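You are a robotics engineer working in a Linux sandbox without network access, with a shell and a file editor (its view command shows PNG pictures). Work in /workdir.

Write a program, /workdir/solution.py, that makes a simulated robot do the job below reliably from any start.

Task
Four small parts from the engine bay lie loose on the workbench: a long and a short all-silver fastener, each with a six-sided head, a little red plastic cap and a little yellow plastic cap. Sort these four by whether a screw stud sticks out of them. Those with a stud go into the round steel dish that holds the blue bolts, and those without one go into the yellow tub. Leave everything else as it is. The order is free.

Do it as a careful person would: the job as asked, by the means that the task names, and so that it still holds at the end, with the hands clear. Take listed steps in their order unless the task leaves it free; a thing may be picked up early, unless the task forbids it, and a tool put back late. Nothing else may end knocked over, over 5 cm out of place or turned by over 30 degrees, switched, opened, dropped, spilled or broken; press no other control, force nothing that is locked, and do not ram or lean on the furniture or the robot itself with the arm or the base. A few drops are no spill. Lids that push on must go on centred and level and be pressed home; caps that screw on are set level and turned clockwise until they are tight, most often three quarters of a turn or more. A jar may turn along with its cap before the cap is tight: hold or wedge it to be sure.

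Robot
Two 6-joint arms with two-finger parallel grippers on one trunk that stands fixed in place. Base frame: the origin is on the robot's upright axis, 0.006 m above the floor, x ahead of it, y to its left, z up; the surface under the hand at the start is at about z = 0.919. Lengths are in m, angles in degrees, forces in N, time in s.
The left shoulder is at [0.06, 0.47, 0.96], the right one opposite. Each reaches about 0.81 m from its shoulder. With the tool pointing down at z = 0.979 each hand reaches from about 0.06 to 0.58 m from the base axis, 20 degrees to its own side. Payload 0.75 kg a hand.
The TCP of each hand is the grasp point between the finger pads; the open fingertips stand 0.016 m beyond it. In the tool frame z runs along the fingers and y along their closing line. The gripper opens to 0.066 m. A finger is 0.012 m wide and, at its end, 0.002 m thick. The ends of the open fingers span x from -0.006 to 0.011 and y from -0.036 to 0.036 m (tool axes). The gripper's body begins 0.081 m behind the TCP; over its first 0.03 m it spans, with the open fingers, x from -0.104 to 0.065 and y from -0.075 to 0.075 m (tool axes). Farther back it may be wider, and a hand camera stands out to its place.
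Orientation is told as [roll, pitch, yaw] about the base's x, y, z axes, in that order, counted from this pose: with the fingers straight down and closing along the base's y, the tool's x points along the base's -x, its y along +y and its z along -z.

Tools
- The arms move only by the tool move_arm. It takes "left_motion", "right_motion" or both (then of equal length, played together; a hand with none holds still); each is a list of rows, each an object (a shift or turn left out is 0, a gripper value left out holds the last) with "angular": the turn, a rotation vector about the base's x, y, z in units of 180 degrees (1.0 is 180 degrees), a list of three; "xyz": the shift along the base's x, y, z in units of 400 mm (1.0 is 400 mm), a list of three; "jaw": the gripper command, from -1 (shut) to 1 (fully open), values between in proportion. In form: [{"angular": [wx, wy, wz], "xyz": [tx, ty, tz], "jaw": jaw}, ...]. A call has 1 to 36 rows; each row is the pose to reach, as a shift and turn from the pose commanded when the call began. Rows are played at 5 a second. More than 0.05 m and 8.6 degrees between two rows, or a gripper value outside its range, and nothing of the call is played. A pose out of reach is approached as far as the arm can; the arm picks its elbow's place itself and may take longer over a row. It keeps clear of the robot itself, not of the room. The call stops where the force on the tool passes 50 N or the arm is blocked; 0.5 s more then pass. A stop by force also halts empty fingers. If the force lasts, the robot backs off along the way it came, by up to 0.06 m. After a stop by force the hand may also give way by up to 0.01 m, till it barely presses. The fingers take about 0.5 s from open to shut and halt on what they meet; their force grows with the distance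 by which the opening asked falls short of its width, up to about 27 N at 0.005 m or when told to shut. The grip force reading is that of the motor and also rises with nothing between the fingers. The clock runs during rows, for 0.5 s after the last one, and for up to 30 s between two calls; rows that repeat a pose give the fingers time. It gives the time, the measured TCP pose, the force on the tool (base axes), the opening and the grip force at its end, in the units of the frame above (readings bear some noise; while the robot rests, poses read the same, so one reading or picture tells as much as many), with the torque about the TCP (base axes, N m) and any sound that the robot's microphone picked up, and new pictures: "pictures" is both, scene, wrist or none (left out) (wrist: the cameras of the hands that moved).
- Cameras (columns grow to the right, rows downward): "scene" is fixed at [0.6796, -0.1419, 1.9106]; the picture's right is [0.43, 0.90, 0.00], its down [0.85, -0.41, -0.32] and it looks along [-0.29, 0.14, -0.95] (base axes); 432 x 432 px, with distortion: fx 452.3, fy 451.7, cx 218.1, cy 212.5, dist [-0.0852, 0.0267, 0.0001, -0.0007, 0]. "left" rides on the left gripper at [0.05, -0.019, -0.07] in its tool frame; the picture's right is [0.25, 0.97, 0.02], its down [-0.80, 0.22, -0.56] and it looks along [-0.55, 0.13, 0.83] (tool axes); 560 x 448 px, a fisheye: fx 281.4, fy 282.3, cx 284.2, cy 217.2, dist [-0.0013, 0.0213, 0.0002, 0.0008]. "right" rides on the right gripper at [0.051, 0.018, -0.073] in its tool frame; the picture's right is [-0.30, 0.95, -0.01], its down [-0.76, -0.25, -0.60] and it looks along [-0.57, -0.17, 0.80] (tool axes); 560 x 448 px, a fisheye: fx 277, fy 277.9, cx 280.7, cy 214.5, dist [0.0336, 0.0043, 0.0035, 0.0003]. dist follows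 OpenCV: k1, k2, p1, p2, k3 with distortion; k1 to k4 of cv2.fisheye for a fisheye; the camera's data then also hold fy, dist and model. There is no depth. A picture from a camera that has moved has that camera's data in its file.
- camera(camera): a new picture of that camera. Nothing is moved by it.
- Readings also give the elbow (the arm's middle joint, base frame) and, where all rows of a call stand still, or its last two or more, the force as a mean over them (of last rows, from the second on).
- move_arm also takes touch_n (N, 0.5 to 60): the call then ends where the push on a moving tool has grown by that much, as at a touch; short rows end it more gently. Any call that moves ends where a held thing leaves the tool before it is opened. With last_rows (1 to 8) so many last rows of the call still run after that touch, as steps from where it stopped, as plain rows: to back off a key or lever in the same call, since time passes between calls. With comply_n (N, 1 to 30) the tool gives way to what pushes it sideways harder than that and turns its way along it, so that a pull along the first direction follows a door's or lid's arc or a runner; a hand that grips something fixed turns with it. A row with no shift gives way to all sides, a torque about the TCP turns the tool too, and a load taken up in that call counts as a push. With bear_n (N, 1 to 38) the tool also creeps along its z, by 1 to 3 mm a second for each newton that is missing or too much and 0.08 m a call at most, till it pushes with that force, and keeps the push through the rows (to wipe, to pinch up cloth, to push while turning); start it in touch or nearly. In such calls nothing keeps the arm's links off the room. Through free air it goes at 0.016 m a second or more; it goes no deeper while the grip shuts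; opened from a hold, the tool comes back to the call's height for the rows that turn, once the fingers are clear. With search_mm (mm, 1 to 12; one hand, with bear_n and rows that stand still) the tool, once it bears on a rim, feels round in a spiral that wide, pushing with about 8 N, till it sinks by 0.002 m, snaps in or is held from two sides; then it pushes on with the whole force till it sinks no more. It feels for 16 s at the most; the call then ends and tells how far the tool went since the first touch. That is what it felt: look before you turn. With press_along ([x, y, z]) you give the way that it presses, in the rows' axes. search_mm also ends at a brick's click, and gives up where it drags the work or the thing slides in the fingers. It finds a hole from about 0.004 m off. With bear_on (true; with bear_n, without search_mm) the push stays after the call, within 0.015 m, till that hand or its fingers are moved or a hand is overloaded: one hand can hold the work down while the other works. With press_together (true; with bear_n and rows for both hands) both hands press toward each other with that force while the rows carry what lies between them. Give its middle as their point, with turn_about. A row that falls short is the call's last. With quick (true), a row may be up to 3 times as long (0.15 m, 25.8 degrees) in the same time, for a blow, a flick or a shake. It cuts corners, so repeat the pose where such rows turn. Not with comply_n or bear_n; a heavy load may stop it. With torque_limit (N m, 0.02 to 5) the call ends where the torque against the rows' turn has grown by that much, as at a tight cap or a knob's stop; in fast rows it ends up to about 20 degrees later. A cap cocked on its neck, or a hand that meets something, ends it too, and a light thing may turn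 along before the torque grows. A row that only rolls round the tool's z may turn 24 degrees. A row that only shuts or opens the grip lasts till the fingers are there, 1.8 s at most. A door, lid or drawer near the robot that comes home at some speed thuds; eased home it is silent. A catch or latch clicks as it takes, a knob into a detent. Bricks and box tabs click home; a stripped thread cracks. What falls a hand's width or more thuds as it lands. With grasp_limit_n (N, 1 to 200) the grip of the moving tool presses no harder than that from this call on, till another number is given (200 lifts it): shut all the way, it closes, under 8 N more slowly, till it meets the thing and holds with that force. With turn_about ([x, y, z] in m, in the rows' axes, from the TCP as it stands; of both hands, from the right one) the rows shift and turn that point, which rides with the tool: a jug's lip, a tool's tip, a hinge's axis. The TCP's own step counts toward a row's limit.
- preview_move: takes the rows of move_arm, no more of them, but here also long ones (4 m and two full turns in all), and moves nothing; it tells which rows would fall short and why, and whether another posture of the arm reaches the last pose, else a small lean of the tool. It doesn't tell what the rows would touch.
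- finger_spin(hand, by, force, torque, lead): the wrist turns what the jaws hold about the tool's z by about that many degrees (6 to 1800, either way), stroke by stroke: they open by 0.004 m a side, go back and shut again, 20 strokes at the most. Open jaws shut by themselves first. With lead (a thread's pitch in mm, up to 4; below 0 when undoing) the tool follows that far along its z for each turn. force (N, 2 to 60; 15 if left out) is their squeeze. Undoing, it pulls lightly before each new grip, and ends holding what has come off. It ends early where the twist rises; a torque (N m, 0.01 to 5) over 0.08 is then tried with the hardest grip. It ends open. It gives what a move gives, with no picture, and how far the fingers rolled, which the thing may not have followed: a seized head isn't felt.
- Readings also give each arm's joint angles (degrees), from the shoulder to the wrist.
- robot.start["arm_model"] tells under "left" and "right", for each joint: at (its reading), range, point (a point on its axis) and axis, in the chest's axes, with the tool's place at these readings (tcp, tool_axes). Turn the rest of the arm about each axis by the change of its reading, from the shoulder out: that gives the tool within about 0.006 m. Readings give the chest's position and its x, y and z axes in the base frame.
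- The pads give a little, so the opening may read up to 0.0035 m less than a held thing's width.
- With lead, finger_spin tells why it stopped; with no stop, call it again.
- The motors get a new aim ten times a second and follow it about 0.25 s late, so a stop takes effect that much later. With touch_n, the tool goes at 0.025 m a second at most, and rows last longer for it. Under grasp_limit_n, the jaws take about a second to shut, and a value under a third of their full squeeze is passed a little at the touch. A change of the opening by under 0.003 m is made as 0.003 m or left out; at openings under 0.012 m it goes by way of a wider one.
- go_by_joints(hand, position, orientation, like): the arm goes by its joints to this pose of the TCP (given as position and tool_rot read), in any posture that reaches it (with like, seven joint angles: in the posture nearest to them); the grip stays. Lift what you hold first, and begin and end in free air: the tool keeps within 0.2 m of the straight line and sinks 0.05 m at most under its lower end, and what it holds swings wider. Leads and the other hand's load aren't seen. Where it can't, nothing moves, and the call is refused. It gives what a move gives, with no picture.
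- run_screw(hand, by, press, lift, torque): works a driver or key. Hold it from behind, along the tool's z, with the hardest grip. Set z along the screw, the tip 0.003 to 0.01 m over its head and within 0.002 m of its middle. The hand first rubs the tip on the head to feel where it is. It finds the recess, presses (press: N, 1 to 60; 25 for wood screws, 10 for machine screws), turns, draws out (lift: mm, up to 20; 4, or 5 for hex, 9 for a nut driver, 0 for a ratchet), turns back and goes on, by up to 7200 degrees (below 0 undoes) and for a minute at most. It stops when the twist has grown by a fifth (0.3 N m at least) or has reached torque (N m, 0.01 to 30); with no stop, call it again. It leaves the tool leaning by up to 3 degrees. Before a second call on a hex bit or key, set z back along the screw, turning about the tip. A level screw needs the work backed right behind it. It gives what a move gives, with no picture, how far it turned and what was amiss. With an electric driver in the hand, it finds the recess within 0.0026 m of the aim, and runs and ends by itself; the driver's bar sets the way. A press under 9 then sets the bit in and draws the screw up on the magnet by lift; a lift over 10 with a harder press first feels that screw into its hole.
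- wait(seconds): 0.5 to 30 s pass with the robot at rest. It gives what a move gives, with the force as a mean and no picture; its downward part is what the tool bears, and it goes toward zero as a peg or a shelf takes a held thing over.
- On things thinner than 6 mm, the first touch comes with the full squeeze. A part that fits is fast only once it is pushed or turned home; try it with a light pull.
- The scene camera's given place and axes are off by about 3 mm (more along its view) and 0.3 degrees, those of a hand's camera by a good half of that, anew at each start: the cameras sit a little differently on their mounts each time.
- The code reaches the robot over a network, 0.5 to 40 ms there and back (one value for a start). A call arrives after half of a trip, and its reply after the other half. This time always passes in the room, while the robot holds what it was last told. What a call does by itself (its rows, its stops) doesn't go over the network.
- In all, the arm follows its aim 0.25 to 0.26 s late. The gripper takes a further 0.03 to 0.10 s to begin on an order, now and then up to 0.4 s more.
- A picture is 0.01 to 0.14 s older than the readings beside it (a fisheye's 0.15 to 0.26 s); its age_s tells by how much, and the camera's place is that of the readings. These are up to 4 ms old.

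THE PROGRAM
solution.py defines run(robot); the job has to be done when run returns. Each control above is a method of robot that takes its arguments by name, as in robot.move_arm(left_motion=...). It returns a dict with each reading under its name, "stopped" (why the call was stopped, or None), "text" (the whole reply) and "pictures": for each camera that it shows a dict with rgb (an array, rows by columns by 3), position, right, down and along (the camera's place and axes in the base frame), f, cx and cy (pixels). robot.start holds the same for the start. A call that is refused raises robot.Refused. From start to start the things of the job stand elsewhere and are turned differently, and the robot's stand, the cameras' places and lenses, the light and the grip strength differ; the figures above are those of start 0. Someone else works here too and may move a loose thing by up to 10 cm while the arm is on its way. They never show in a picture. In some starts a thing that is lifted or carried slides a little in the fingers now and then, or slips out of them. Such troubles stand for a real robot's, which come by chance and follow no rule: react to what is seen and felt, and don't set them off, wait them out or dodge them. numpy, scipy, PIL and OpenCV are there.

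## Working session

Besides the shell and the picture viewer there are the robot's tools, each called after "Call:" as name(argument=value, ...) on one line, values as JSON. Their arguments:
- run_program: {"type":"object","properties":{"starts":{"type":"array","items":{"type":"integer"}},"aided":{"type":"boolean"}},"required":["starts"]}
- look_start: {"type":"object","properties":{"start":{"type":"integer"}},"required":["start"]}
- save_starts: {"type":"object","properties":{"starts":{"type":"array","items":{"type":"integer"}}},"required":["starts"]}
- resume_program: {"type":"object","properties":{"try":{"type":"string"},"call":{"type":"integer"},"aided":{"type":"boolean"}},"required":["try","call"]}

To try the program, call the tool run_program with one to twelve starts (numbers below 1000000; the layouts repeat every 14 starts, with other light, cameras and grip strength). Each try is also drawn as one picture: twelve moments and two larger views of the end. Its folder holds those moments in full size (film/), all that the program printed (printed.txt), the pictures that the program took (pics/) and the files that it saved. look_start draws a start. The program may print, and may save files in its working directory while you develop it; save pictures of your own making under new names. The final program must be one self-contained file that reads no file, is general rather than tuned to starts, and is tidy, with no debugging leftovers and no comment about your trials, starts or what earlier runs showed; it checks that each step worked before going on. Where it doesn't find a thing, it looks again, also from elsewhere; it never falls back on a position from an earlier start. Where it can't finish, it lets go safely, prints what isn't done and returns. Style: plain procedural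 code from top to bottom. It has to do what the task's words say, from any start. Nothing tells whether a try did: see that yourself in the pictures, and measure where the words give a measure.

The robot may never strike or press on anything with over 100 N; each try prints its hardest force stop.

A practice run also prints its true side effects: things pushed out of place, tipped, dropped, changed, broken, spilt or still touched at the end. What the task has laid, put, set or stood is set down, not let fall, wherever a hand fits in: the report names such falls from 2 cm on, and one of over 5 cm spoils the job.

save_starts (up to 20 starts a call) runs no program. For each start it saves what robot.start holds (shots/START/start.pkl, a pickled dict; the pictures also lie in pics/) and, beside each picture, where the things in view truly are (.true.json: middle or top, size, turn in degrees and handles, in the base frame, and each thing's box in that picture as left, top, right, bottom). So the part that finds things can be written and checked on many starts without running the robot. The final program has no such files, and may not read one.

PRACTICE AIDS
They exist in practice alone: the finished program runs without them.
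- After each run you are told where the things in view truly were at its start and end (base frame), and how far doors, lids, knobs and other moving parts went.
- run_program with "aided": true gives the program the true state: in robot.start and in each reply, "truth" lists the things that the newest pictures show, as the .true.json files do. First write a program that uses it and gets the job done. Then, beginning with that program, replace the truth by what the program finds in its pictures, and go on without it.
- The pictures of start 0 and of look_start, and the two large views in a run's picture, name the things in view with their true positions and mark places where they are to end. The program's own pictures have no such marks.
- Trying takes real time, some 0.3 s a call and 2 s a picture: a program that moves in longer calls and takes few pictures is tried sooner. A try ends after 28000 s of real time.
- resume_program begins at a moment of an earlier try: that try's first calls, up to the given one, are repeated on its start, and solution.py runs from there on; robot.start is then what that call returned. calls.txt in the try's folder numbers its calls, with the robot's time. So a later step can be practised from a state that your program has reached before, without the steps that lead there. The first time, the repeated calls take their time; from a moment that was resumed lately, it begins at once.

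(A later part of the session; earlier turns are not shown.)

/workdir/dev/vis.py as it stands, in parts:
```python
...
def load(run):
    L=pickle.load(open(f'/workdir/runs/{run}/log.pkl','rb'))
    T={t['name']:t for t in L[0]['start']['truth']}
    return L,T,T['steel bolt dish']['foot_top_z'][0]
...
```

View /tmp/v.png

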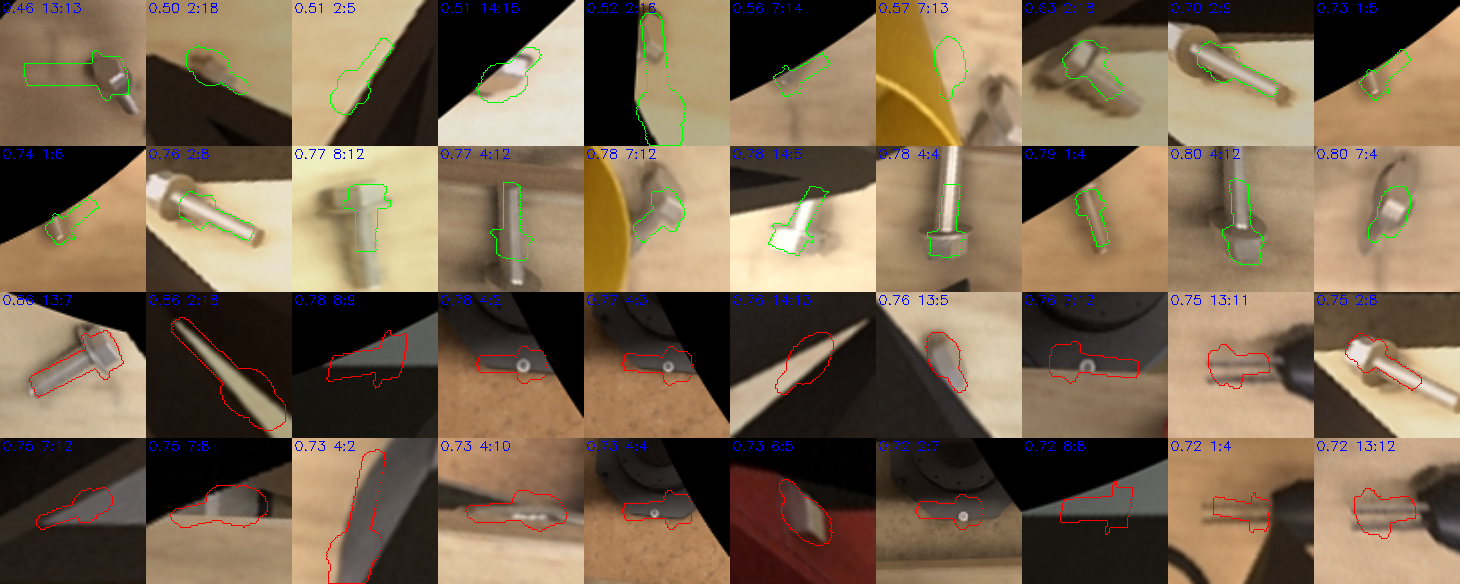

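```bash
mkdir -p /workdir/src; cd /workdir; cat > src/a_head.py <<'E'
"""Put the two silver bolts into the steel dish and the two plastic caps into the yellow tub.

The scene camera gives a map of the bench's wood grain. Every hand picture is matched to that
map, which tells where the hand truly is; parts and vessels are measured in the same frame.
A part that no single arm can bring to its vessel is set down where the other arm reaches it.
Lengths are in metres and angles in radians.
"""
import itertools
import time

import cv2
import numpy as np
from scipy import ndimage, optimize
from scipy.spatial.transform import Rotation

HANDS = ("left", "right")
SHOULDER = {"left": np.array([0.06, 0.47, 0.96]), "right": np.array([0.06, -0.47, 0.96])}
FINGERS_DOWN = np.diag([-1.0, 1.0, -1.0])
UP = np.array([0.0, 0.0, 1.0])
WRIST_BEHIND_TCP = 0.2
WRIST_REACH = 0.592
FULL_GAP = 0.066
TIP = np.array([0.0045, 0.0, 0.016])  # middle between the fingertips, tool axes

GOAL = {"long bolt": "dish", "short bolt": "dish", "red cap": "tub", "yellow cap": "tub"}
BOLT_SIZE = {"long bolt": (0.040, 0.0096), "short bolt": (0.025, 0.0072)}  # length, flange radius
CAP_RADIUS = {"red cap": 0.0138, "yellow cap": 0.0127}  # all four share one scale, measured anew
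CAP_HEIGHT = 1.2  # in radii
VESSEL = {"dish": {"radii": (0.052, 0.088), "height": 0.035, "floor": 0.004, "foot": 0.74},
          "tub": {"radii": (0.036, 0.058), "height": 0.057, "floor": 0.002, "foot": 0.83}}

MAP_STEP = 0.002
FINE_STEP = 0.0007
POSE_SPREAD = np.array([0.05, 0.05, 0.05, 0.012, 0.012, 0.012])  # of a hand's turn and place


E
cat > src/b_pictures.py <<'E'
# ---------------------------------------------------------------- pictures

def turn(vector):
    return Rotation.from_rotvec(vector).as_matrix()


def turn_between(start, end):
    return Rotation.from_matrix(end @ start.T).as_rotvec()


def flat_distance(a, b):
    return np.linalg.norm(np.asarray(a)[..., :2] - np.asarray(b)[..., :2], axis=-1)


def blur(image, sigma):
    return cv2.GaussianBlur(image.astype(np.float32), (0, 0), sigma)


def disc(radius):
    return cv2.getStructuringElement(cv2.MORPH_ELLIPSE, (2 * radius + 1, 2 * radius + 1))


def grow(mask, radius):
    return cv2.dilate(mask.astype(np.uint8), disc(radius)) > 0


def shrink(mask, radius):
    return ~grow(~mask, radius)


def peak(scores):
    return np.unravel_index(scores.argmax(), scores.shape)


def as_view(picture):
    axes = np.array([picture["right"], picture["down"], picture["along"]]).T
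    return dict(picture, axes=Rotation.from_matrix(axes).as_matrix(),
                position=np.array(picture["position"]), rgb=picture["rgb"].astype(np.float32))


def project(view, points):
    x, y, z = np.moveaxis((points - view["position"]) @ view["axes"], -1, 0)
    k = view["dist"]
    if view["model"] == "fisheye":
        radius = np.hypot(x, y) + 1e-12
        angle = np.arctan2(radius, z)
        gain = angle * np.polyval([k[3], k[2], k[1], k[0], 1], angle ** 2) / radius
        u, v = x * gain, y * gain
    else:
        x, y = x / z, y / z
        square = x * x + y * y
        gain = np.polyval([k[4], k[1], k[0], 1], square)
        u = x * gain + 2 * k[2] * x * y + k[3] * (square + 2 * x * x)
        v = y * gain + 2 * k[3] * x * y + k[2] * (square + 2 * y * y)
    return np.stack([view["f"] * u + view["cx"], view["fy"] * v + view["cy"]], -1)


def sample(view, image, points):
    """The image's values where a 2-D array of points appears in the view; 0 outside of it."""
    pixels = project(view, points).astype(np.float32)
    return cv2.remap(image.astype(np.float32, copy=False), pixels, None, cv2.INTER_LINEAR)


def level_grid(centre, half, step, z):
    nx, ny = np.round(np.broadcast_to(half, 2) / step).astype(int)
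    x, y = np.mgrid[-nx:nx + 1, -ny:ny + 1] * step
    return np.dstack([x + centre[0], y + centre[1], np.full(x.shape, z)])


def tones(rgb):
    """Lightness, redness and yellowness as logarithms, counted from those of the wood."""
    red, green, blue = np.moveaxis(np.log(rgb + 4), -1, 0)
    values = np.stack([(red + green + blue) / 3, red - green, green - blue])
    bright = values[0] >= np.percentile(values[0], 85) - 0.5
    return values - np.median(values[:, bright], axis=1)[:, None, None]


def colours(view):
    """Masks of the picture by colour."""
    light, redness, yellowness = tones(blur(view["rgb"], 0.8))
    return {"wood": (light > -0.8) & (abs(redness) < 0.14) & (abs(yellowness) < 0.24),
            "red": (redness > 0.3) & (yellowness < 0.5 * redness),
            "yellow": (yellowness > 0.3) & (redness < 0.25),
            "blue": (redness < -0.3) & (yellowness < -0.45)}


E
cat > src/c_locate.py <<'E'
# ---------------------------------------------------------------- the hand's true place

def wood_texture(view):
    wood = np.pad(shrink(colours(view)["wood"], 2)[3:-3, 3:-3], 3)
    light = tones(blur(view["rgb"], 1.0 if view["model"] == "fisheye" else 0.1))[0]
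    return np.dstack([light, wood]).astype(np.float32)


def flat_grain(view, texture, grid):
    """The wood's grain at even contrast as it lies on the grid, and where it is seen."""
    light, wood = np.moveaxis(sample(view, texture, grid), -1, 0)
    steep = flat_distance(grid, view["position"]) < 2.6 * (view["position"][2] - grid[..., 2])
    seen = (wood > 0.99) & steep
    fine, wide = (blur(light * seen, sigma) / (blur(seen, sigma) + 1e-6) for sigma in (0.8, 3))
    grain = (fine - wide) * seen
    contrast = np.sqrt(blur(grain ** 2, 5) / (blur(seen, 5) + 1e-3))
    usual = np.median(contrast[seen]) if seen.any() else 1
    return grain / (contrast + usual + 1e-6), seen


def map_bench(scene, z):
    grid = level_grid((0.5, 0), (0.7, 1.0), MAP_STEP, z)
    grain, seen = flat_grain(scene, wood_texture(scene), grid)
    return {"z": z, "grid": grid, "grain": grain, "seen": seen}


def map_around(bench, place, cells):
    i, j = np.round((place - bench["grid"][0, 0])[:2] / MAP_STEP).astype(int)
    window = np.s_[max(i - cells, 0):i + cells, max(j - cells, 0):j + cells]
    return bench["grid"][window], bench["grain"][window], bench["seen"][window]


def grain_shift(points, eye):
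    """By how many map cells points of the bench shift for a turn and shift of the camera."""
    x, y, z = (points - eye).T
    a, b, one = x / z, y / z, np.ones(len(points))
    rows = [[-a * b * z, z + a * x, -y, one, 0 * one, -a],
            [-z - b * y, a * b * z, x, 0 * one, one, -b]]
    return np.moveaxis(np.array(rows), -1, 0) / MAP_STEP


def nudged(view, change):
    return dict(view, axes=turn(change[:3]) @ view["axes"], position=view["position"] + change[3:])


def align_patches(bench, view, texture, reach):
    """The view at the pose on which most patches of grain agree."""
    grid, mapped, known = map_around(bench, view["position"], 170)
    grain, seen = flat_grain(view, texture, grid)
    half, rim = 12, 12 + reach
    usable = cv2.blur((seen & known).astype(np.float32), (2 * half, 2 * half)) > 0.5
    cells = np.argwhere(usable[rim:-rim:10, rim:-rim:10]) * 10 + rim
    if len(cells) < 6:
        return view
    fits = np.array([cv2.matchTemplate(mapped[i - rim:i + rim, j - rim:j + rim],
                                       grain[i - half:i + half, j - half:j + half], cv2.TM_CCORR)
                     for i, j in cells])
    shifts = np.array([peak(fit) for fit in fits]) - reach
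    effect = grain_shift(grid[tuple(cells.T)], view["position"])
    triples = np.random.default_rng(0).integers(0, len(cells), (3000, 3))
    a = effect[triples].reshape(-1, 6, 6)
    changes = np.linalg.solve(a.swapaxes(1, 2) @ a + np.diag(POSE_SPREAD ** -2),
                              a.swapaxes(1, 2) @ shifts[triples].reshape(-1, 6, 1))[..., 0]
    expected = np.round(np.einsum("nij,hj->ihn", effect, changes)).astype(int)
    i, j = np.clip(expected + reach + 1, 0, 2 * reach + 2)
    fits = np.pad(ndimage.maximum_filter(fits, (1, 2, 3)), ((0, 0), (1, 1), (1, 1)))
    return nudged(view, changes[fits[np.arange(len(cells)), i, j].sum(1).argmax()])


def align_pixels(bench, view, texture):
    """The view at the nearby pose where its grain fits the map best, and their correlation."""
    cells = int(np.clip(2.4 * (view["position"][2] - bench["z"]) / MAP_STEP, 40, 150))
    grid, mapped, known = map_around(bench, view["position"], cells)
    for _ in range(25):
        grain, seen = flat_grain(view, texture, grid)
        use = shrink(seen & known, 1)
        if use.sum() < 1500:
            return view, 0.0
        error = (grain - mapped)[use]
        power = blur(grain ** 2, 6) * blur(mapped ** 2 * seen, 6)
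        likeness = (blur(grain * mapped, 6) / np.sqrt(power + 1e-6))[use]
        weight = np.clip(likeness, 0.05, 1) ** 2 / (1 + (error / 0.6) ** 2)
        slope = np.dstack(np.gradient((grain + mapped) / 2))[use]
        effect = np.einsum("ni,nij->jn", slope, grain_shift(grid[use], view["position"]))
        change = np.linalg.solve(effect * weight @ effect.T + np.diag(POSE_SPREAD ** -2),
                                 effect * weight @ error)
        view = nudged(view, change)
        if abs(change / POSE_SPREAD).max() < 0.003:
            break
    return view, np.corrcoef(grain[use], mapped[use])[0, 1]


def align(bench, view):
    texture = wood_texture(view)
    for reach in (24, 10):
        view = align_patches(bench, view, texture, reach)
    return align_pixels(bench, view, texture)


def find_bench_height(scene, views):
    """The height at which the grain that the hands see fits that of the scene picture."""
    lowest = min(view["position"][2] for view in views)
    best = [(0.0, 0.0)] * len(views)
    for z in lowest - np.arange(0.17, 0.45, 0.03):
        bench = map_bench(scene, z)
        for index, view in enumerate(views):
            aligned, quality = align(bench, view)
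            eye = scene["position"][2]
            stretch = (eye - view["position"][2]) / (eye - aligned["position"][2])
            best[index] = max(best[index], (quality, eye - (eye - z) * stretch))
    heights = [z for quality, z in best if quality > 0.45]
    return float(np.mean(heights)) if heights else None


def find_front_edge(scene, z):
    """The bench's front edge, x = offset + slope * y: the last long step from dark to light."""
    grid = level_grid((0.34, 0), (0.22, 0.3), MAP_STEP, z)
    light = tones(scene["rgb"])[0]
    lines = []
    for slope in np.arange(-0.3, 0.3, 0.005):
        strip = sample(scene, light, grid + slope * grid[..., 1:2] * [1, 0, 0])
        step = np.clip(strip[2:] - strip[:-2], -0.12, 0.12).mean(1)
        rise = (strip[2:] - strip[:-2]).mean(1)
        lines += zip(step, rise, grid[1:-1, 0, 0], itertools.repeat(slope))
    lines = np.array(lines)
    lines = lines[lines[:, 0] > 0.7 * lines[:, 0].max()]
    lines = lines[lines[:, 2] > lines[:, 2].max() - 0.01]
    return lines[lines[:, 1].argmax(), 2:]


def inside_edge(bench, points):
    offset, slope = bench["edge"]
    return points[..., 0] - offset - slope * points[..., 1]


E
cat > src/d_things.py <<'E'
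# ---------------------------------------------------------------- vessels and parts

def ring_mean(image, inner, outer):
    """For each map cell the image's mean over a ring around it."""
    radius = np.linalg.norm(level_grid((0, 0), outer + MAP_STEP, MAP_STEP, 0), axis=2)
    ring = np.clip(np.minimum(radius - inner, outer - radius) / MAP_STEP + 0.5, 0, 1)
    return cv2.filter2D(image.astype(np.float32), -1, ring / ring.sum())


def spot_vessel(bench, scene, name):
    """The vessel as the scene camera shows it: a yellow disc, or a steel one with blue in it."""
    shape = VESSEL[name]
    grid = level_grid((0.5, 0), (0.36, 0.76), MAP_STEP, bench["z"] + shape["height"])
    masks = colours(scene)
    body = masks["yellow"] if name == "tub" else ~(masks["wood"] | masks["yellow"] | masks["red"])
    body, blue = sample(scene, body, grid), sample(scene, masks["blue"], grid)
    around = body * (inside_edge(bench, grid) > 0.005)
    found, best = None, 0.55
    for radius in np.arange(*shape["radii"], MAP_STEP):
        score = ring_mean(body, radius - 0.007, radius) - ring_mean(around, radius, radius + 0.007)
        score *= inside_edge(bench, grid) > 0.5 * radius
        if name == "tub":
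            score *= ring_mean(body, 0, radius) > 0.75
        else:
            score *= abs(ring_mean(blue, 0, 0.65 * radius) - 0.33) < 0.31
        if score.max() > best:
            best = score.max()
            found = dict(shape, centre=grid[peak(score)][:2], radius=radius)
    return found


def rim_contrast(bench, view, rim, width):
    """How clearly the picture changes across each piece of a circle (x, y, radius, height)."""
    x, y, radius, height = rim
    angle = np.linspace(0, 2 * np.pi, 120, endpoint=False)
    outward = np.stack([np.cos(angle), np.sin(angle), 0 * angle], -1)
    points = np.array([outward * (radius - width), outward * (radius + width)])
    inner, outer = np.log(sample(view, view["rgb"], points + [x, y, bench["z"] + height]) + 10)
    step = np.linalg.norm(outer - inner, axis=1)
    return step / (step + 0.5)


def measure_vessel(bench, scene, view, vessel):
    """The vessel with the rim that fits both the scene picture and a hand's picture."""
    def misfit(rim, width):
        return -(rim_contrast(bench, scene, rim, width + 0.0008).mean()
                 + rim_contrast(bench, view, rim, width).mean())

    rims = [np.r_[vessel["centre"], vessel["radius"], vessel["height"] * factor]
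            for factor in np.arange(0.65, 1.4, 0.04)]
    rim = min(rims, key=lambda candidate: misfit(candidate, 0.002))
    for width in (0.002, 0.0007):
        simplex = np.vstack([rim, rim + np.eye(4) * 0.0015])
        rim = optimize.minimize(misfit, rim, args=(width,), method="Nelder-Mead",
                                options={"initial_simplex": simplex}).x
    return dict(vessel, centre=rim[:2], radius=rim[2], height=rim[3])


def blobs(mask, least_area, most_area):
    """Masks of the connected patches of a fine grid with an area between the limits."""
    _, labels, stats, _ = cv2.connectedComponentsWithStats(mask.astype(np.uint8))
    areas = stats[1:, cv2.CC_STAT_AREA] * FINE_STEP ** 2
    return (labels == i + 1 for i in np.flatnonzero((areas > least_area) & (areas < most_area)))


def black_or_unseen(view, grid):
    """Where the fingers or black things are, or the picture ends. Stains keep the wood's tint."""
    light, redness, yellowness = tones(blur(view["rgb"], 1.0))
    plain = (redness < 0.3) & (yellowness < 0.3)
    black = plain & (light < -0.8) & (light + 3 * (redness + yellowness) < -1.5)
    return sample(view, ~black, grid) < 0.5


def find_caps(bench, view):
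    """Round red and yellow things of a cap's size that a hand's picture shows whole."""
    eye = view["position"]
    grid = level_grid(eye, 0.22, FINE_STEP, bench["z"] + 0.011)
    hidden = grow(black_or_unseen(view, grid) & (inside_edge(bench, grid) > 0.012), 2)
    masks = colours(view)
    caps = []
    for name, usual in CAP_RADIUS.items():
        coloured = ndimage.binary_fill_holes(sample(view, masks[name.split()[0]], grid) > 0.5)
        for blob in blobs(coloured, 0.0002, 0.0013):
            points = grid[blob]
            centre = points.mean(0)
            slant = (centre - eye)[:2] / (eye - centre)[2]
            narrow, long = 2 * np.sqrt(np.linalg.eigvalsh(np.cov(points[:, :2].T)))
            filled = len(points) * FINE_STEP ** 2 / (np.pi * narrow * long)
            cut = (blob & hidden).sum() > 0.02 * len(points)
            if cut or filled < 0.93 or not 0.6 < narrow / usual < 1.3:
                continue
            if long / narrow < 1.3 + 0.3 * np.linalg.norm(slant):
                caps.append({"name": name, "centre": centre[:2], "yaw": 0.0,
                             "scale": (narrow - 0.0008) / usual,
                             "score": filled - 0.05 * np.linalg.norm(slant)})
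    return caps


def bolt_body(name, scale, yaw, slim=1.0):
    """End rings of the shank, flange and head of a lying bolt, about the spot under its middle.

    The yaw points from the head to the tip. With slim under 1 only the upper sides are kept.
    """
    length, radius = np.array(BOLT_SIZE[name]) * scale
    shank = length - radius
    along, side, top = (turn(yaw * UP) @ turn([0, np.arctan(0.56 * radius / shank), 0])).T
    angle = np.linspace(0, 2 * np.pi, 16, endpoint=False)[:, None]
    ring = slim * (np.cos(angle) * side + np.sin(angle) * top) + (1 - slim) * UP
    flange = radius * top[2] * UP - (length / 2 - radius) * along * [1, 1, 0]
    pieces = (((0, shank), 0.43), ((-0.13 * radius, 0), 1.0), ((-radius, 0), 0.77))
    return np.array([[flange + end * along + width * radius * ring for end in ends]
                     for ends, width in pieces])


def bolt_outline(body, sight):
    """The body as it appears, seen along the line of sight, on a fine grid 5 mm over the bench."""
    image = np.zeros((101, 101), np.uint8)
    for points in body.reshape(3, -1, 3):
        cells = (points[:, :2] - (points[:, 2:] - 0.005) * sight[:2] / sight[2]) / FINE_STEP + 50
        hull = cv2.convexHull(np.round(cells[:, ::-1] * 16).astype(np.int32))
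        cv2.fillConvexPoly(image, hull, 1, shift=4)
    return blur(image, 1.0)


def fit_bolt(grey, detail, centre, sight, name, scale):
    """The pose of the named bolt that covers a patch's greyness and fine detail best."""
    def at_yaw(yaw):
        score = 0
        for cue, slim, share in ((grey, 0.75, 0.6), (detail, 1.0, 0.4)):
            outline = bolt_outline(bolt_body(name, scale, yaw, slim), sight)
            overlap = cv2.matchTemplate(cue, outline, cv2.TM_CCORR)
            score = score + share * overlap / (np.linalg.norm(cue) * np.linalg.norm(outline) + 10)
        return {"name": name, "centre": centre[:2] + (np.array(peak(score)) - 14) * FINE_STEP,
                "yaw": yaw, "scale": scale, "score": score.max()}

    rough = best_of(at_yaw(yaw) for yaw in np.radians(np.arange(0, 360, 12)))
    return best_of(at_yaw(rough["yaw"] + step) for step in np.radians([-6, -3, 0, 3, 6]))


def best_of(parts):
    return max(parts, key=lambda part: part["score"], default=None)


def find_bolts(bench, view, scale):
    """Bolts in a hand's picture: bare steel is greyer than the wood and has sharper edges."""
    eye = view["position"]
    grid = level_grid(eye, 0.24, FINE_STEP, bench["z"] + 0.005)
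    rgb = sample(view, view["rgb"], grid)
    light = tones(rgb)[0]
    hidden = black_or_unseen(view, grid)
    masks = colours(view)
    coloured = sample(view, masks["red"] | masks["yellow"] | masks["blue"], grid) > 0.5
    plain = ~grow(hidden | coloured, 2)
    ground = plain & (inside_edge(bench, grid) > 0)
    if ground.sum() < 5000:
        return []
    tint = tones(blur(rgb, 0.8))[1:].sum(0)
    levels = np.clip(np.where(ground, tint, np.median(tint[ground])) * 255 + 128, 0, 255)
    usual = (cv2.medianBlur(levels.astype(np.uint8), 51) - 128.0) / 255
    grey = np.clip((usual - tint - 0.01) / 0.1, 0, 1) * plain * (inside_edge(bench, grid) > -0.002)
    detail = abs(blur(light, 0.6) - blur(light, 1.3))
    detail = blur(np.clip(detail / (np.median(detail[ground]) + 0.001) / 4 - 0.4, 0, 1), 1) * plain
    hidden = grow(shrink(hidden & (inside_edge(bench, grid) > 0.008), 2), 7)
    bolts = []
    for blob in blobs(shrink(grow((grey > 0.45) & (blur(detail, 3) > 0.1), 2), 2), 0.00003, 0.0009):
        i, j = np.round(np.argwhere(blob).mean(0)).astype(int)
        if (blob & hidden).any() or min(i, j) < 64 or max(i, j) >= len(grid) - 64:
            continue
        window = np.s_[i - 64:i + 65, j - 64:j + 65]
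        near = grow(blob[window], 8)
        cues = [(cue[window] * near).astype(np.float32) for cue in (grey, detail)]
        bolts.append(best_of(fit_bolt(*cues, grid[i, j], grid[i, j] - eye, name, scale)
                             for name in BOLT_SIZE))
    return bolts


E
cat > dev/build.sh <<'E'
#!/bin/bash
# build.sh [extra files appended for practice]
cd /workdir; cat src/*.py > dev/sol.py; cat src/*.py "$@" > solution.py
E
chmod +x dev/build.sh; dev/build.sh
cat > dev/t_start.py <<'E'
import sys,pickle,json,glob,time; sys.path.insert(0,'/workdir/dev')
from sol import *
from multiprocessing import Pool
cv2.setNumThreads(1); np.set_printoptions(precision=0,suppress=True)
def one(i):
    d=pickle.load(open(f'/workdir/shots/{i}/start.pkl','rb')); T={t['name']:t for t in json.load(open(f'/workdir/shots/{i}/pics/000_scene.true.json'))['things']}
    H=T['steel bolt dish']['foot_top_z'][0]; sc=as_view(d['pictures']['scene']); t0=time.time()
    zs=[find_bench_height(sc,[as_view(d['pictures'][h])]) for h in HANDS]
    b=map_bench(sc,H); b['edge']=find_front_edge(sc,H); s=''
    for n,k in(('dish','steel bolt dish'),('tub','yellow bolt tub')):
        v=spot_vessel(b,sc,n); s+=f" {n} "+('NONE' if v is None else f"{(v['centre']-T[k]['centre'][:2])*1000} {1000*(v['radius']-T[k]['size'][0]/2):.0f}")
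    return f"{i} dz {[None if z is None else round((z-H)*1000) for z in zs]} edge {b['edge'][0]:.3f} {b['edge'][1]:.3f} {s} {time.time()-t0:.0f}s"
for s in Pool(2).imap(one,[int(a) for a in sys.argv[1:]]): print(s)
E
OMP_NUM_THREADS=1 python3 dev/t_start.py $(seq 0 19)
```

```text
0 dz [6, -3] edge 0.264 -0.015  dish [4. 6.] -2 tub [5. 8.] -0 10s
1 dz [-3, 7] edge 0.244 0.060  dish [ 3. -1.] -4 tub [3. 1.] 0 10s
2 dz [-1, 6] edge 0.274 -0.030  dish NONE tub [ 7. -6.] 3 9s
3 dz [-5, -6] edge 0.424 -0.055  dish NONE tub NONE 8s
4 dz [None, 2] edge 0.378 0.100  dish [ 0. -2.] -3 tub [ 3. -1.] 3 11s
5 dz [7, -1] edge 0.320 -0.025  dish [ 3. -1.] -2 tub [2. 0.] 2 9s
6 dz [-4, -7] edge 0.318 -0.100  dish NONE tub [5. 4.] 1 8s
7 dz [-3, 8] edge 0.260 0.040  dish NONE tub [1. 5.] -0 9s
8 dz [8, 5] edge 0.364 -0.125  dish [8. 6.] -2 tub [9. 9.] 1 9s
9 dz [12, 3] edge 0.218 -0.025  dish [-1. -3.] -3 tub [4. 4.] 3 8s
10 dz [5, -10] edge 0.286 0.045  dish [-4. -3.] -3 tub [-2. -3.] 3 10s
11 dz [3, 3] edge 0.284 -0.035  dish [6. 1.] -2 tub [6. 2.] 2 8s
12 dz [3, 7] edge 0.286 0.100  dish [-2. -1.] -2 tub [-2.  0.] 1 9s
13 dz [6, -2] edge 0.288 0.055  dish NONE tub [-6. 11.] 2 9s
14 dz [8, -2] edge 0.260 -0.015  dish [ 2. -2.] -2 tub [ 3. -4.] 2 10s
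15 dz [-8, -3] edge 0.240 0.055  dish NONE tub [ 3. -3.] 0 9s
16 dz [-4, 10] edge 0.270 -0.035  dish [4. 0.] -3 tub [ 3. -2.] 1 8s
17 dz [0, -12] edge 0.284 -0.070  dish [-0. -3.] -3 tub [ 0. -2.] 1 8s
18 dz [None, 21] edge 0.374 0.100  dish NONE tub [-2.  3.] 3 11s
19 dz [-1, -2] edge 0.318 -0.025  dish [-3. -1.] -4 tub [-2. -4.] 2 9s
```

```bash
cd /workdir && ls -la . src dev runs && cat src/a_head.py src/b_pictures.py
```

```text
.:
total 52
drwxr-xr-x  8 agent agent  4096 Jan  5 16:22 .
drwxr-xr-x 22 root  root   4096 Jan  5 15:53 ..
drwxr-xr-x  2 agent agent  4096 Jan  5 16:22 dev
drwxr-xr-x  2 agent agent  4096 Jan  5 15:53 pics
drwxr-xr-x 13 agent agent  4096 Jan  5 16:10 runs
drwxr-xr-x 22 agent agent  4096 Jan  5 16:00 shots
-rw-r--r--  1 agent agent 19807 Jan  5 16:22 solution.py
drwxr-xr-x  2 agent agent  4096 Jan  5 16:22 src
drwxr-xr-x  3 agent agent  4096 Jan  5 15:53 start0

dev:
total 64
drwxr-xr-x 2 agent agent  4096 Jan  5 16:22 .
drwxr-xr-x 8 agent agent  4096 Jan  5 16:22 ..
-rw-r--r-- 1 agent agent  2083 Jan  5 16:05 base.py
-rw-r--r-- 1 agent agent  2898 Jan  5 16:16 bolt.py
-rwxr-xr-x 1 agent agent   131 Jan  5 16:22 build.sh
-rw-r--r-- 1 agent agent  1865 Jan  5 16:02 geo.py
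-rw-r--r-- 1 agent agent   791 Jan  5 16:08 kin.py
-rw-r--r-- 1 agent agent   587 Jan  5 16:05 mont.py
-rw-r--r-- 1 agent agent 19807 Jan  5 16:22 sol.py
-rw-r--r-- 1 agent agent  1034 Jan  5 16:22 t_start.py
-rw-r--r-- 1 agent agent  4899 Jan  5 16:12 vis.py

runs:
total 52
drwxr-xr-x 13 agent agent 4096 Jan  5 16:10 .
drwxr-xr-x  8 agent agent 4096 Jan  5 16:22 ..
drwxr-xr-x  4 agent agent 4096 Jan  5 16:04 002_start0
drwxr-xr-x  4 agent agent 4096 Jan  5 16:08 003_start0
drwxr-xr-x  4 agent agent 4096 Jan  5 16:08 003_start14
drwxr-xr-x  4 agent agent 4096 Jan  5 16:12 004_start1
drwxr-xr-x  4 agent agent 4096 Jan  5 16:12 004_start13
drwxr-xr-x  4 agent agent 4096 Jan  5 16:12 004_start14
drwxr-xr-x  4 agent agent 4096 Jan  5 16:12 004_start2
drwxr-xr-x  4 agent agent 4096 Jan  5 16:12 004_start4
drwxr-xr-x  4 agent agent 4096 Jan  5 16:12 004_start6
drwxr-xr-x  4 agent agent 4096 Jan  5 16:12 004_start7
drwxr-xr-x  4 agent agent 4096 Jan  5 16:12 004_start8

src:
total 36
drwxr-xr-x 2 agent agent 4096 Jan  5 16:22 .
drwxr-xr-x 8 agent agent 4096 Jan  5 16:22 ..
-rw-r--r-- 1 agent agent 1529 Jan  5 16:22 a_head.py
-rw-r--r-- 1 agent agent 3045 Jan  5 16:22 b_pictures.py
-rw-r--r-- 1 agent agent 6328 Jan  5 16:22 c_locate.py
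-rw-r--r-- 1 agent agent 8905 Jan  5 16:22 d_things.py
"""Put the two silver bolts into the steel dish and the two plastic caps into the yellow tub.

The scene camera gives a map of the bench's wood grain. Every hand picture is matched to that
map, which tells where the hand truly is; parts and vessels are measured in the same frame.
A part that no single arm can bring to its vessel is set down where the other arm reaches it.
Lengths are in metres and angles in radians.
"""
import itertools
import time

import cv2
import numpy as np
from scipy import ndimage, optimize
from scipy.spatial.transform import Rotation

HANDS = ("left", "right")
SHOULDER = {"left": np.array([0.06, 0.47, 0.96]), "right": np.array([0.06, -0.47, 0.96])}
FINGERS_DOWN = np.diag([-1.0, 1.0, -1.0])
UP = np.array([0.0, 0.0, 1.0])
WRIST_BEHIND_TCP = 0.2
WRIST_REACH = 0.592
FULL_GAP = 0.066
TIP = np.array([0.0045, 0.0, 0.016])  # middle between the fingertips, tool axes

GOAL = {"long bolt": "dish", "short bolt": "dish", "red cap": "tub", "yellow cap": "tub"}
BOLT_SIZE = {"long bolt": (0.040, 0.0096), "short bolt": (0.025, 0.0072)}  # length, flange radius
CAP_RADIUS = {"red cap": 0.0138, "yellow cap": 0.0127}  # all four share one scale, measured anew
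CAP_HEIGHT = 1.2  # in radii
VESSEL = {"dish": {"radii": (0.052, 0.088), "height": 0.035, "floor": 0.004, "foot": 0.74},
          "tub": {"radii": (0.036, 0.058), "height": 0.057, "floor": 0.002, "foot": 0.83}}

MAP_STEP = 0.002
FINE_STEP = 0.0007
POSE_SPREAD = np.array([0.05, 0.05, 0.05, 0.012, 0.012, 0.012])  # of a hand's turn and place


# ---------------------------------------------------------------- pictures

def turn(vector):
    return Rotation.from_rotvec(vector).as_matrix()


def turn_between(start, end):
    return Rotation.from_matrix(end @ start.T).as_rotvec()


def flat_distance(a, b):
    return np.linalg.norm(np.asarray(a)[..., :2] - np.asarray(b)[..., :2], axis=-1)


def blur(image, sigma):
    return cv2.GaussianBlur(image.astype(np.float32), (0, 0), sigma)


def disc(radius):
    return cv2.getStructuringElement(cv2.MORPH_ELLIPSE, (2 * radius + 1, 2 * radius + 1))


def grow(mask, radius):
    return cv2.dilate(mask.astype(np.uint8), disc(radius)) > 0


def shrink(mask, radius):
    return ~grow(~mask, radius)


def peak(scores):
    return np.unravel_index(scores.argmax(), scores.shape)


def as_view(picture):
    axes = np.array([picture["right"], picture["down"], picture["along"]]).T
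    return dict(picture, axes=Rotation.from_matrix(axes).as_matrix(),
                position=np.array(picture["position"]), rgb=picture["rgb"].astype(np.float32))


def project(view, points):
    x, y, z = np.moveaxis((points - view["position"]) @ view["axes"], -1, 0)
    k = view["dist"]
    if view["model"] == "fisheye":
        radius = np.hypot(x, y) + 1e-12
        angle = np.arctan2(radius, z)
        gain = angle * np.polyval([k[3], k[2], k[1], k[0], 1], angle ** 2) / radius
        u, v = x * gain, y * gain
    else:
        x, y = x / z, y / z
        square = x * x + y * y
        gain = np.polyval([k[4], k[1], k[0], 1], square)
        u = x * gain + 2 * k[2] * x * y + k[3] * (square + 2 * x * x)
        v = y * gain + 2 * k[3] * x * y + k[2] * (square + 2 * y * y)
    return np.stack([view["f"] * u + view["cx"], view["fy"] * v + view["cy"]], -1)


def sample(view, image, points):
    """The image's values where a 2-D array of points appears in the view; 0 outside of it."""
    pixels = project(view, points).astype(np.float32)
    return cv2.remap(image.astype(np.float32, copy=False), pixels, None, cv2.INTER_LINEAR)


def level_grid(centre, half, step, z):
    nx, ny = np.round(np.broadcast_to(half, 2) / step).astype(int)
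    x, y = np.mgrid[-nx:nx + 1, -ny:ny + 1] * step
    return np.dstack([x + centre[0], y + centre[1], np.full(x.shape, z)])


def tones(rgb):
    """Lightness, redness and yellowness as logarithms, counted from those of the wood."""
    red, green, blue = np.moveaxis(np.log(rgb + 4), -1, 0)
    values = np.stack([(red + green + blue) / 3, red - green, green - blue])
    bright = values[0] >= np.percentile(values[0], 85) - 0.5
    return values - np.median(values[:, bright], axis=1)[:, None, None]


def colours(view):
    """Masks of the picture by colour."""
    light, redness, yellowness = tones(blur(view["rgb"], 0.8))
    return {"wood": (light > -0.8) & (abs(redness) < 0.14) & (abs(yellowness) < 0.24),
            "red": (redness > 0.3) & (yellowness < 0.5 * redness),
            "yellow": (yellowness > 0.3) & (redness < 0.25),
            "blue": (redness < -0.3) & (yellowness < -0.45)}
```

```bash
cd /workdir && cat src/c_locate.py
```

```text
# ---------------------------------------------------------------- the hand's true place

def wood_texture(view):
    wood = np.pad(shrink(colours(view)["wood"], 2)[3:-3, 3:-3], 3)
    light = tones(blur(view["rgb"], 1.0 if view["model"] == "fisheye" else 0.1))[0]
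    return np.dstack([light, wood]).astype(np.float32)


def flat_grain(view, texture, grid):
    """The wood's grain at even contrast as it lies on the grid, and where it is seen."""
    light, wood = np.moveaxis(sample(view, texture, grid), -1, 0)
    steep = flat_distance(grid, view["position"]) < 2.6 * (view["position"][2] - grid[..., 2])
    seen = (wood > 0.99) & steep
    fine, wide = (blur(light * seen, sigma) / (blur(seen, sigma) + 1e-6) for sigma in (0.8, 3))
    grain = (fine - wide) * seen
    contrast = np.sqrt(blur(grain ** 2, 5) / (blur(seen, 5) + 1e-3))
    usual = np.median(contrast[seen]) if seen.any() else 1
    return grain / (contrast + usual + 1e-6), seen


def map_bench(scene, z):
    grid = level_grid((0.5, 0), (0.7, 1.0), MAP_STEP, z)
    grain, seen = flat_grain(scene, wood_texture(scene), grid)
    return {"z": z, "grid": grid, "grain": grain, "seen": seen}


def map_around(bench, place, cells):
    i, j = np.round((place - bench["grid"][0, 0])[:2] / MAP_STEP).astype(int)
    window = np.s_[max(i - cells, 0):i + cells, max(j - cells, 0):j + cells]
    return bench["grid"][window], bench["grain"][window], bench["seen"][window]


def grain_shift(points, eye):
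    """By how many map cells points of the bench shift for a turn and shift of the camera."""
    x, y, z = (points - eye).T
    a, b, one = x / z, y / z, np.ones(len(points))
    rows = [[-a * b * z, z + a * x, -y, one, 0 * one, -a],
            [-z - b * y, a * b * z, x, 0 * one, one, -b]]
    return np.moveaxis(np.array(rows), -1, 0) / MAP_STEP


def nudged(view, change):
    return dict(view, axes=turn(change[:3]) @ view["axes"], position=view["position"] + change[3:])


def align_patches(bench, view, texture, reach):
    """The view at the pose on which most patches of grain agree."""
    grid, mapped, known = map_around(bench, view["position"], 170)
    grain, seen = flat_grain(view, texture, grid)
    half, rim = 12, 12 + reach
    usable = cv2.blur((seen & known).astype(np.float32), (2 * half, 2 * half)) > 0.5
    cells = np.argwhere(usable[rim:-rim:10, rim:-rim:10]) * 10 + rim
    if len(cells) < 6:
        return view
    fits = np.array([cv2.matchTemplate(mapped[i - rim:i + rim, j - rim:j + rim],
                                       grain[i - half:i + half, j - half:j + half], cv2.TM_CCORR)
                     for i, j in cells])
    shifts = np.array([peak(fit) for fit in fits]) - reach
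    effect = grain_shift(grid[tuple(cells.T)], view["position"])
    triples = np.random.default_rng(0).integers(0, len(cells), (3000, 3))
    a = effect[triples].reshape(-1, 6, 6)
    changes = np.linalg.solve(a.swapaxes(1, 2) @ a + np.diag(POSE_SPREAD ** -2),
                              a.swapaxes(1, 2) @ shifts[triples].reshape(-1, 6, 1))[..., 0]
    expected = np.round(np.einsum("nij,hj->ihn", effect, changes)).astype(int)
    i, j = np.clip(expected + reach + 1, 0, 2 * reach + 2)
    fits = np.pad(ndimage.maximum_filter(fits, (1, 2, 3)), ((0, 0), (1, 1), (1, 1)))
    return nudged(view, changes[fits[np.arange(len(cells)), i, j].sum(1).argmax()])


def align_pixels(bench, view, texture):
    """The view at the nearby pose where its grain fits the map best, and their correlation."""
    cells = int(np.clip(2.4 * (view["position"][2] - bench["z"]) / MAP_STEP, 40, 150))
    grid, mapped, known = map_around(bench, view["position"], cells)
    for _ in range(25):
        grain, seen = flat_grain(view, texture, grid)
        use = shrink(seen & known, 1)
        if use.sum() < 1500:
            return view, 0.0
        error = (grain - mapped)[use]
        power = blur(grain ** 2, 6) * blur(mapped ** 2 * seen, 6)
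        likeness = (blur(grain * mapped, 6) / np.sqrt(power + 1e-6))[use]
        weight = np.clip(likeness, 0.05, 1) ** 2 / (1 + (error / 0.6) ** 2)
        slope = np.dstack(np.gradient((grain + mapped) / 2))[use]
        effect = np.einsum("ni,nij->jn", slope, grain_shift(grid[use], view["position"]))
        change = np.linalg.solve(effect * weight @ effect.T + np.diag(POSE_SPREAD ** -2),
                                 effect * weight @ error)
        view = nudged(view, change)
        if abs(change / POSE_SPREAD).max() < 0.003:
            break
    return view, np.corrcoef(grain[use], mapped[use])[0, 1]


def align(bench, view):
    texture = wood_texture(view)
    for reach in (24, 10):
        view = align_patches(bench, view, texture, reach)
    return align_pixels(bench, view, texture)


def find_bench_height(scene, views):
    """The height at which the grain that the hands see fits that of the scene picture."""
    lowest = min(view["position"][2] for view in views)
    best = [(0.0, 0.0)] * len(views)
    for z in lowest - np.arange(0.17, 0.45, 0.03):
        bench = map_bench(scene, z)
        for index, view in enumerate(views):
            aligned, quality = align(bench, view)
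            eye = scene["position"][2]
            stretch = (eye - view["position"][2]) / (eye - aligned["position"][2])
            best[index] = max(best[index], (quality, eye - (eye - z) * stretch))
    heights = [z for quality, z in best if quality > 0.45]
    return float(np.mean(heights)) if heights else None


def find_front_edge(scene, z):
    """The bench's front edge, x = offset + slope * y: the last long step from dark to light."""
    grid = level_grid((0.34, 0), (0.22, 0.3), MAP_STEP, z)
    light = tones(scene["rgb"])[0]
    lines = []
    for slope in np.arange(-0.3, 0.3, 0.005):
        strip = sample(scene, light, grid + slope * grid[..., 1:2] * [1, 0, 0])
        step = np.clip(strip[2:] - strip[:-2], -0.12, 0.12).mean(1)
        rise = (strip[2:] - strip[:-2]).mean(1)
        lines += zip(step, rise, grid[1:-1, 0, 0], itertools.repeat(slope))
    lines = np.array(lines)
    lines = lines[lines[:, 0] > 0.7 * lines[:, 0].max()]
    lines = lines[lines[:, 2] > lines[:, 2].max() - 0.01]
    return lines[lines[:, 1].argmax(), 2:]


def inside_edge(bench, points):
    offset, slope = bench["edge"]
    return points[..., 0] - offset - slope * points[..., 1]
```

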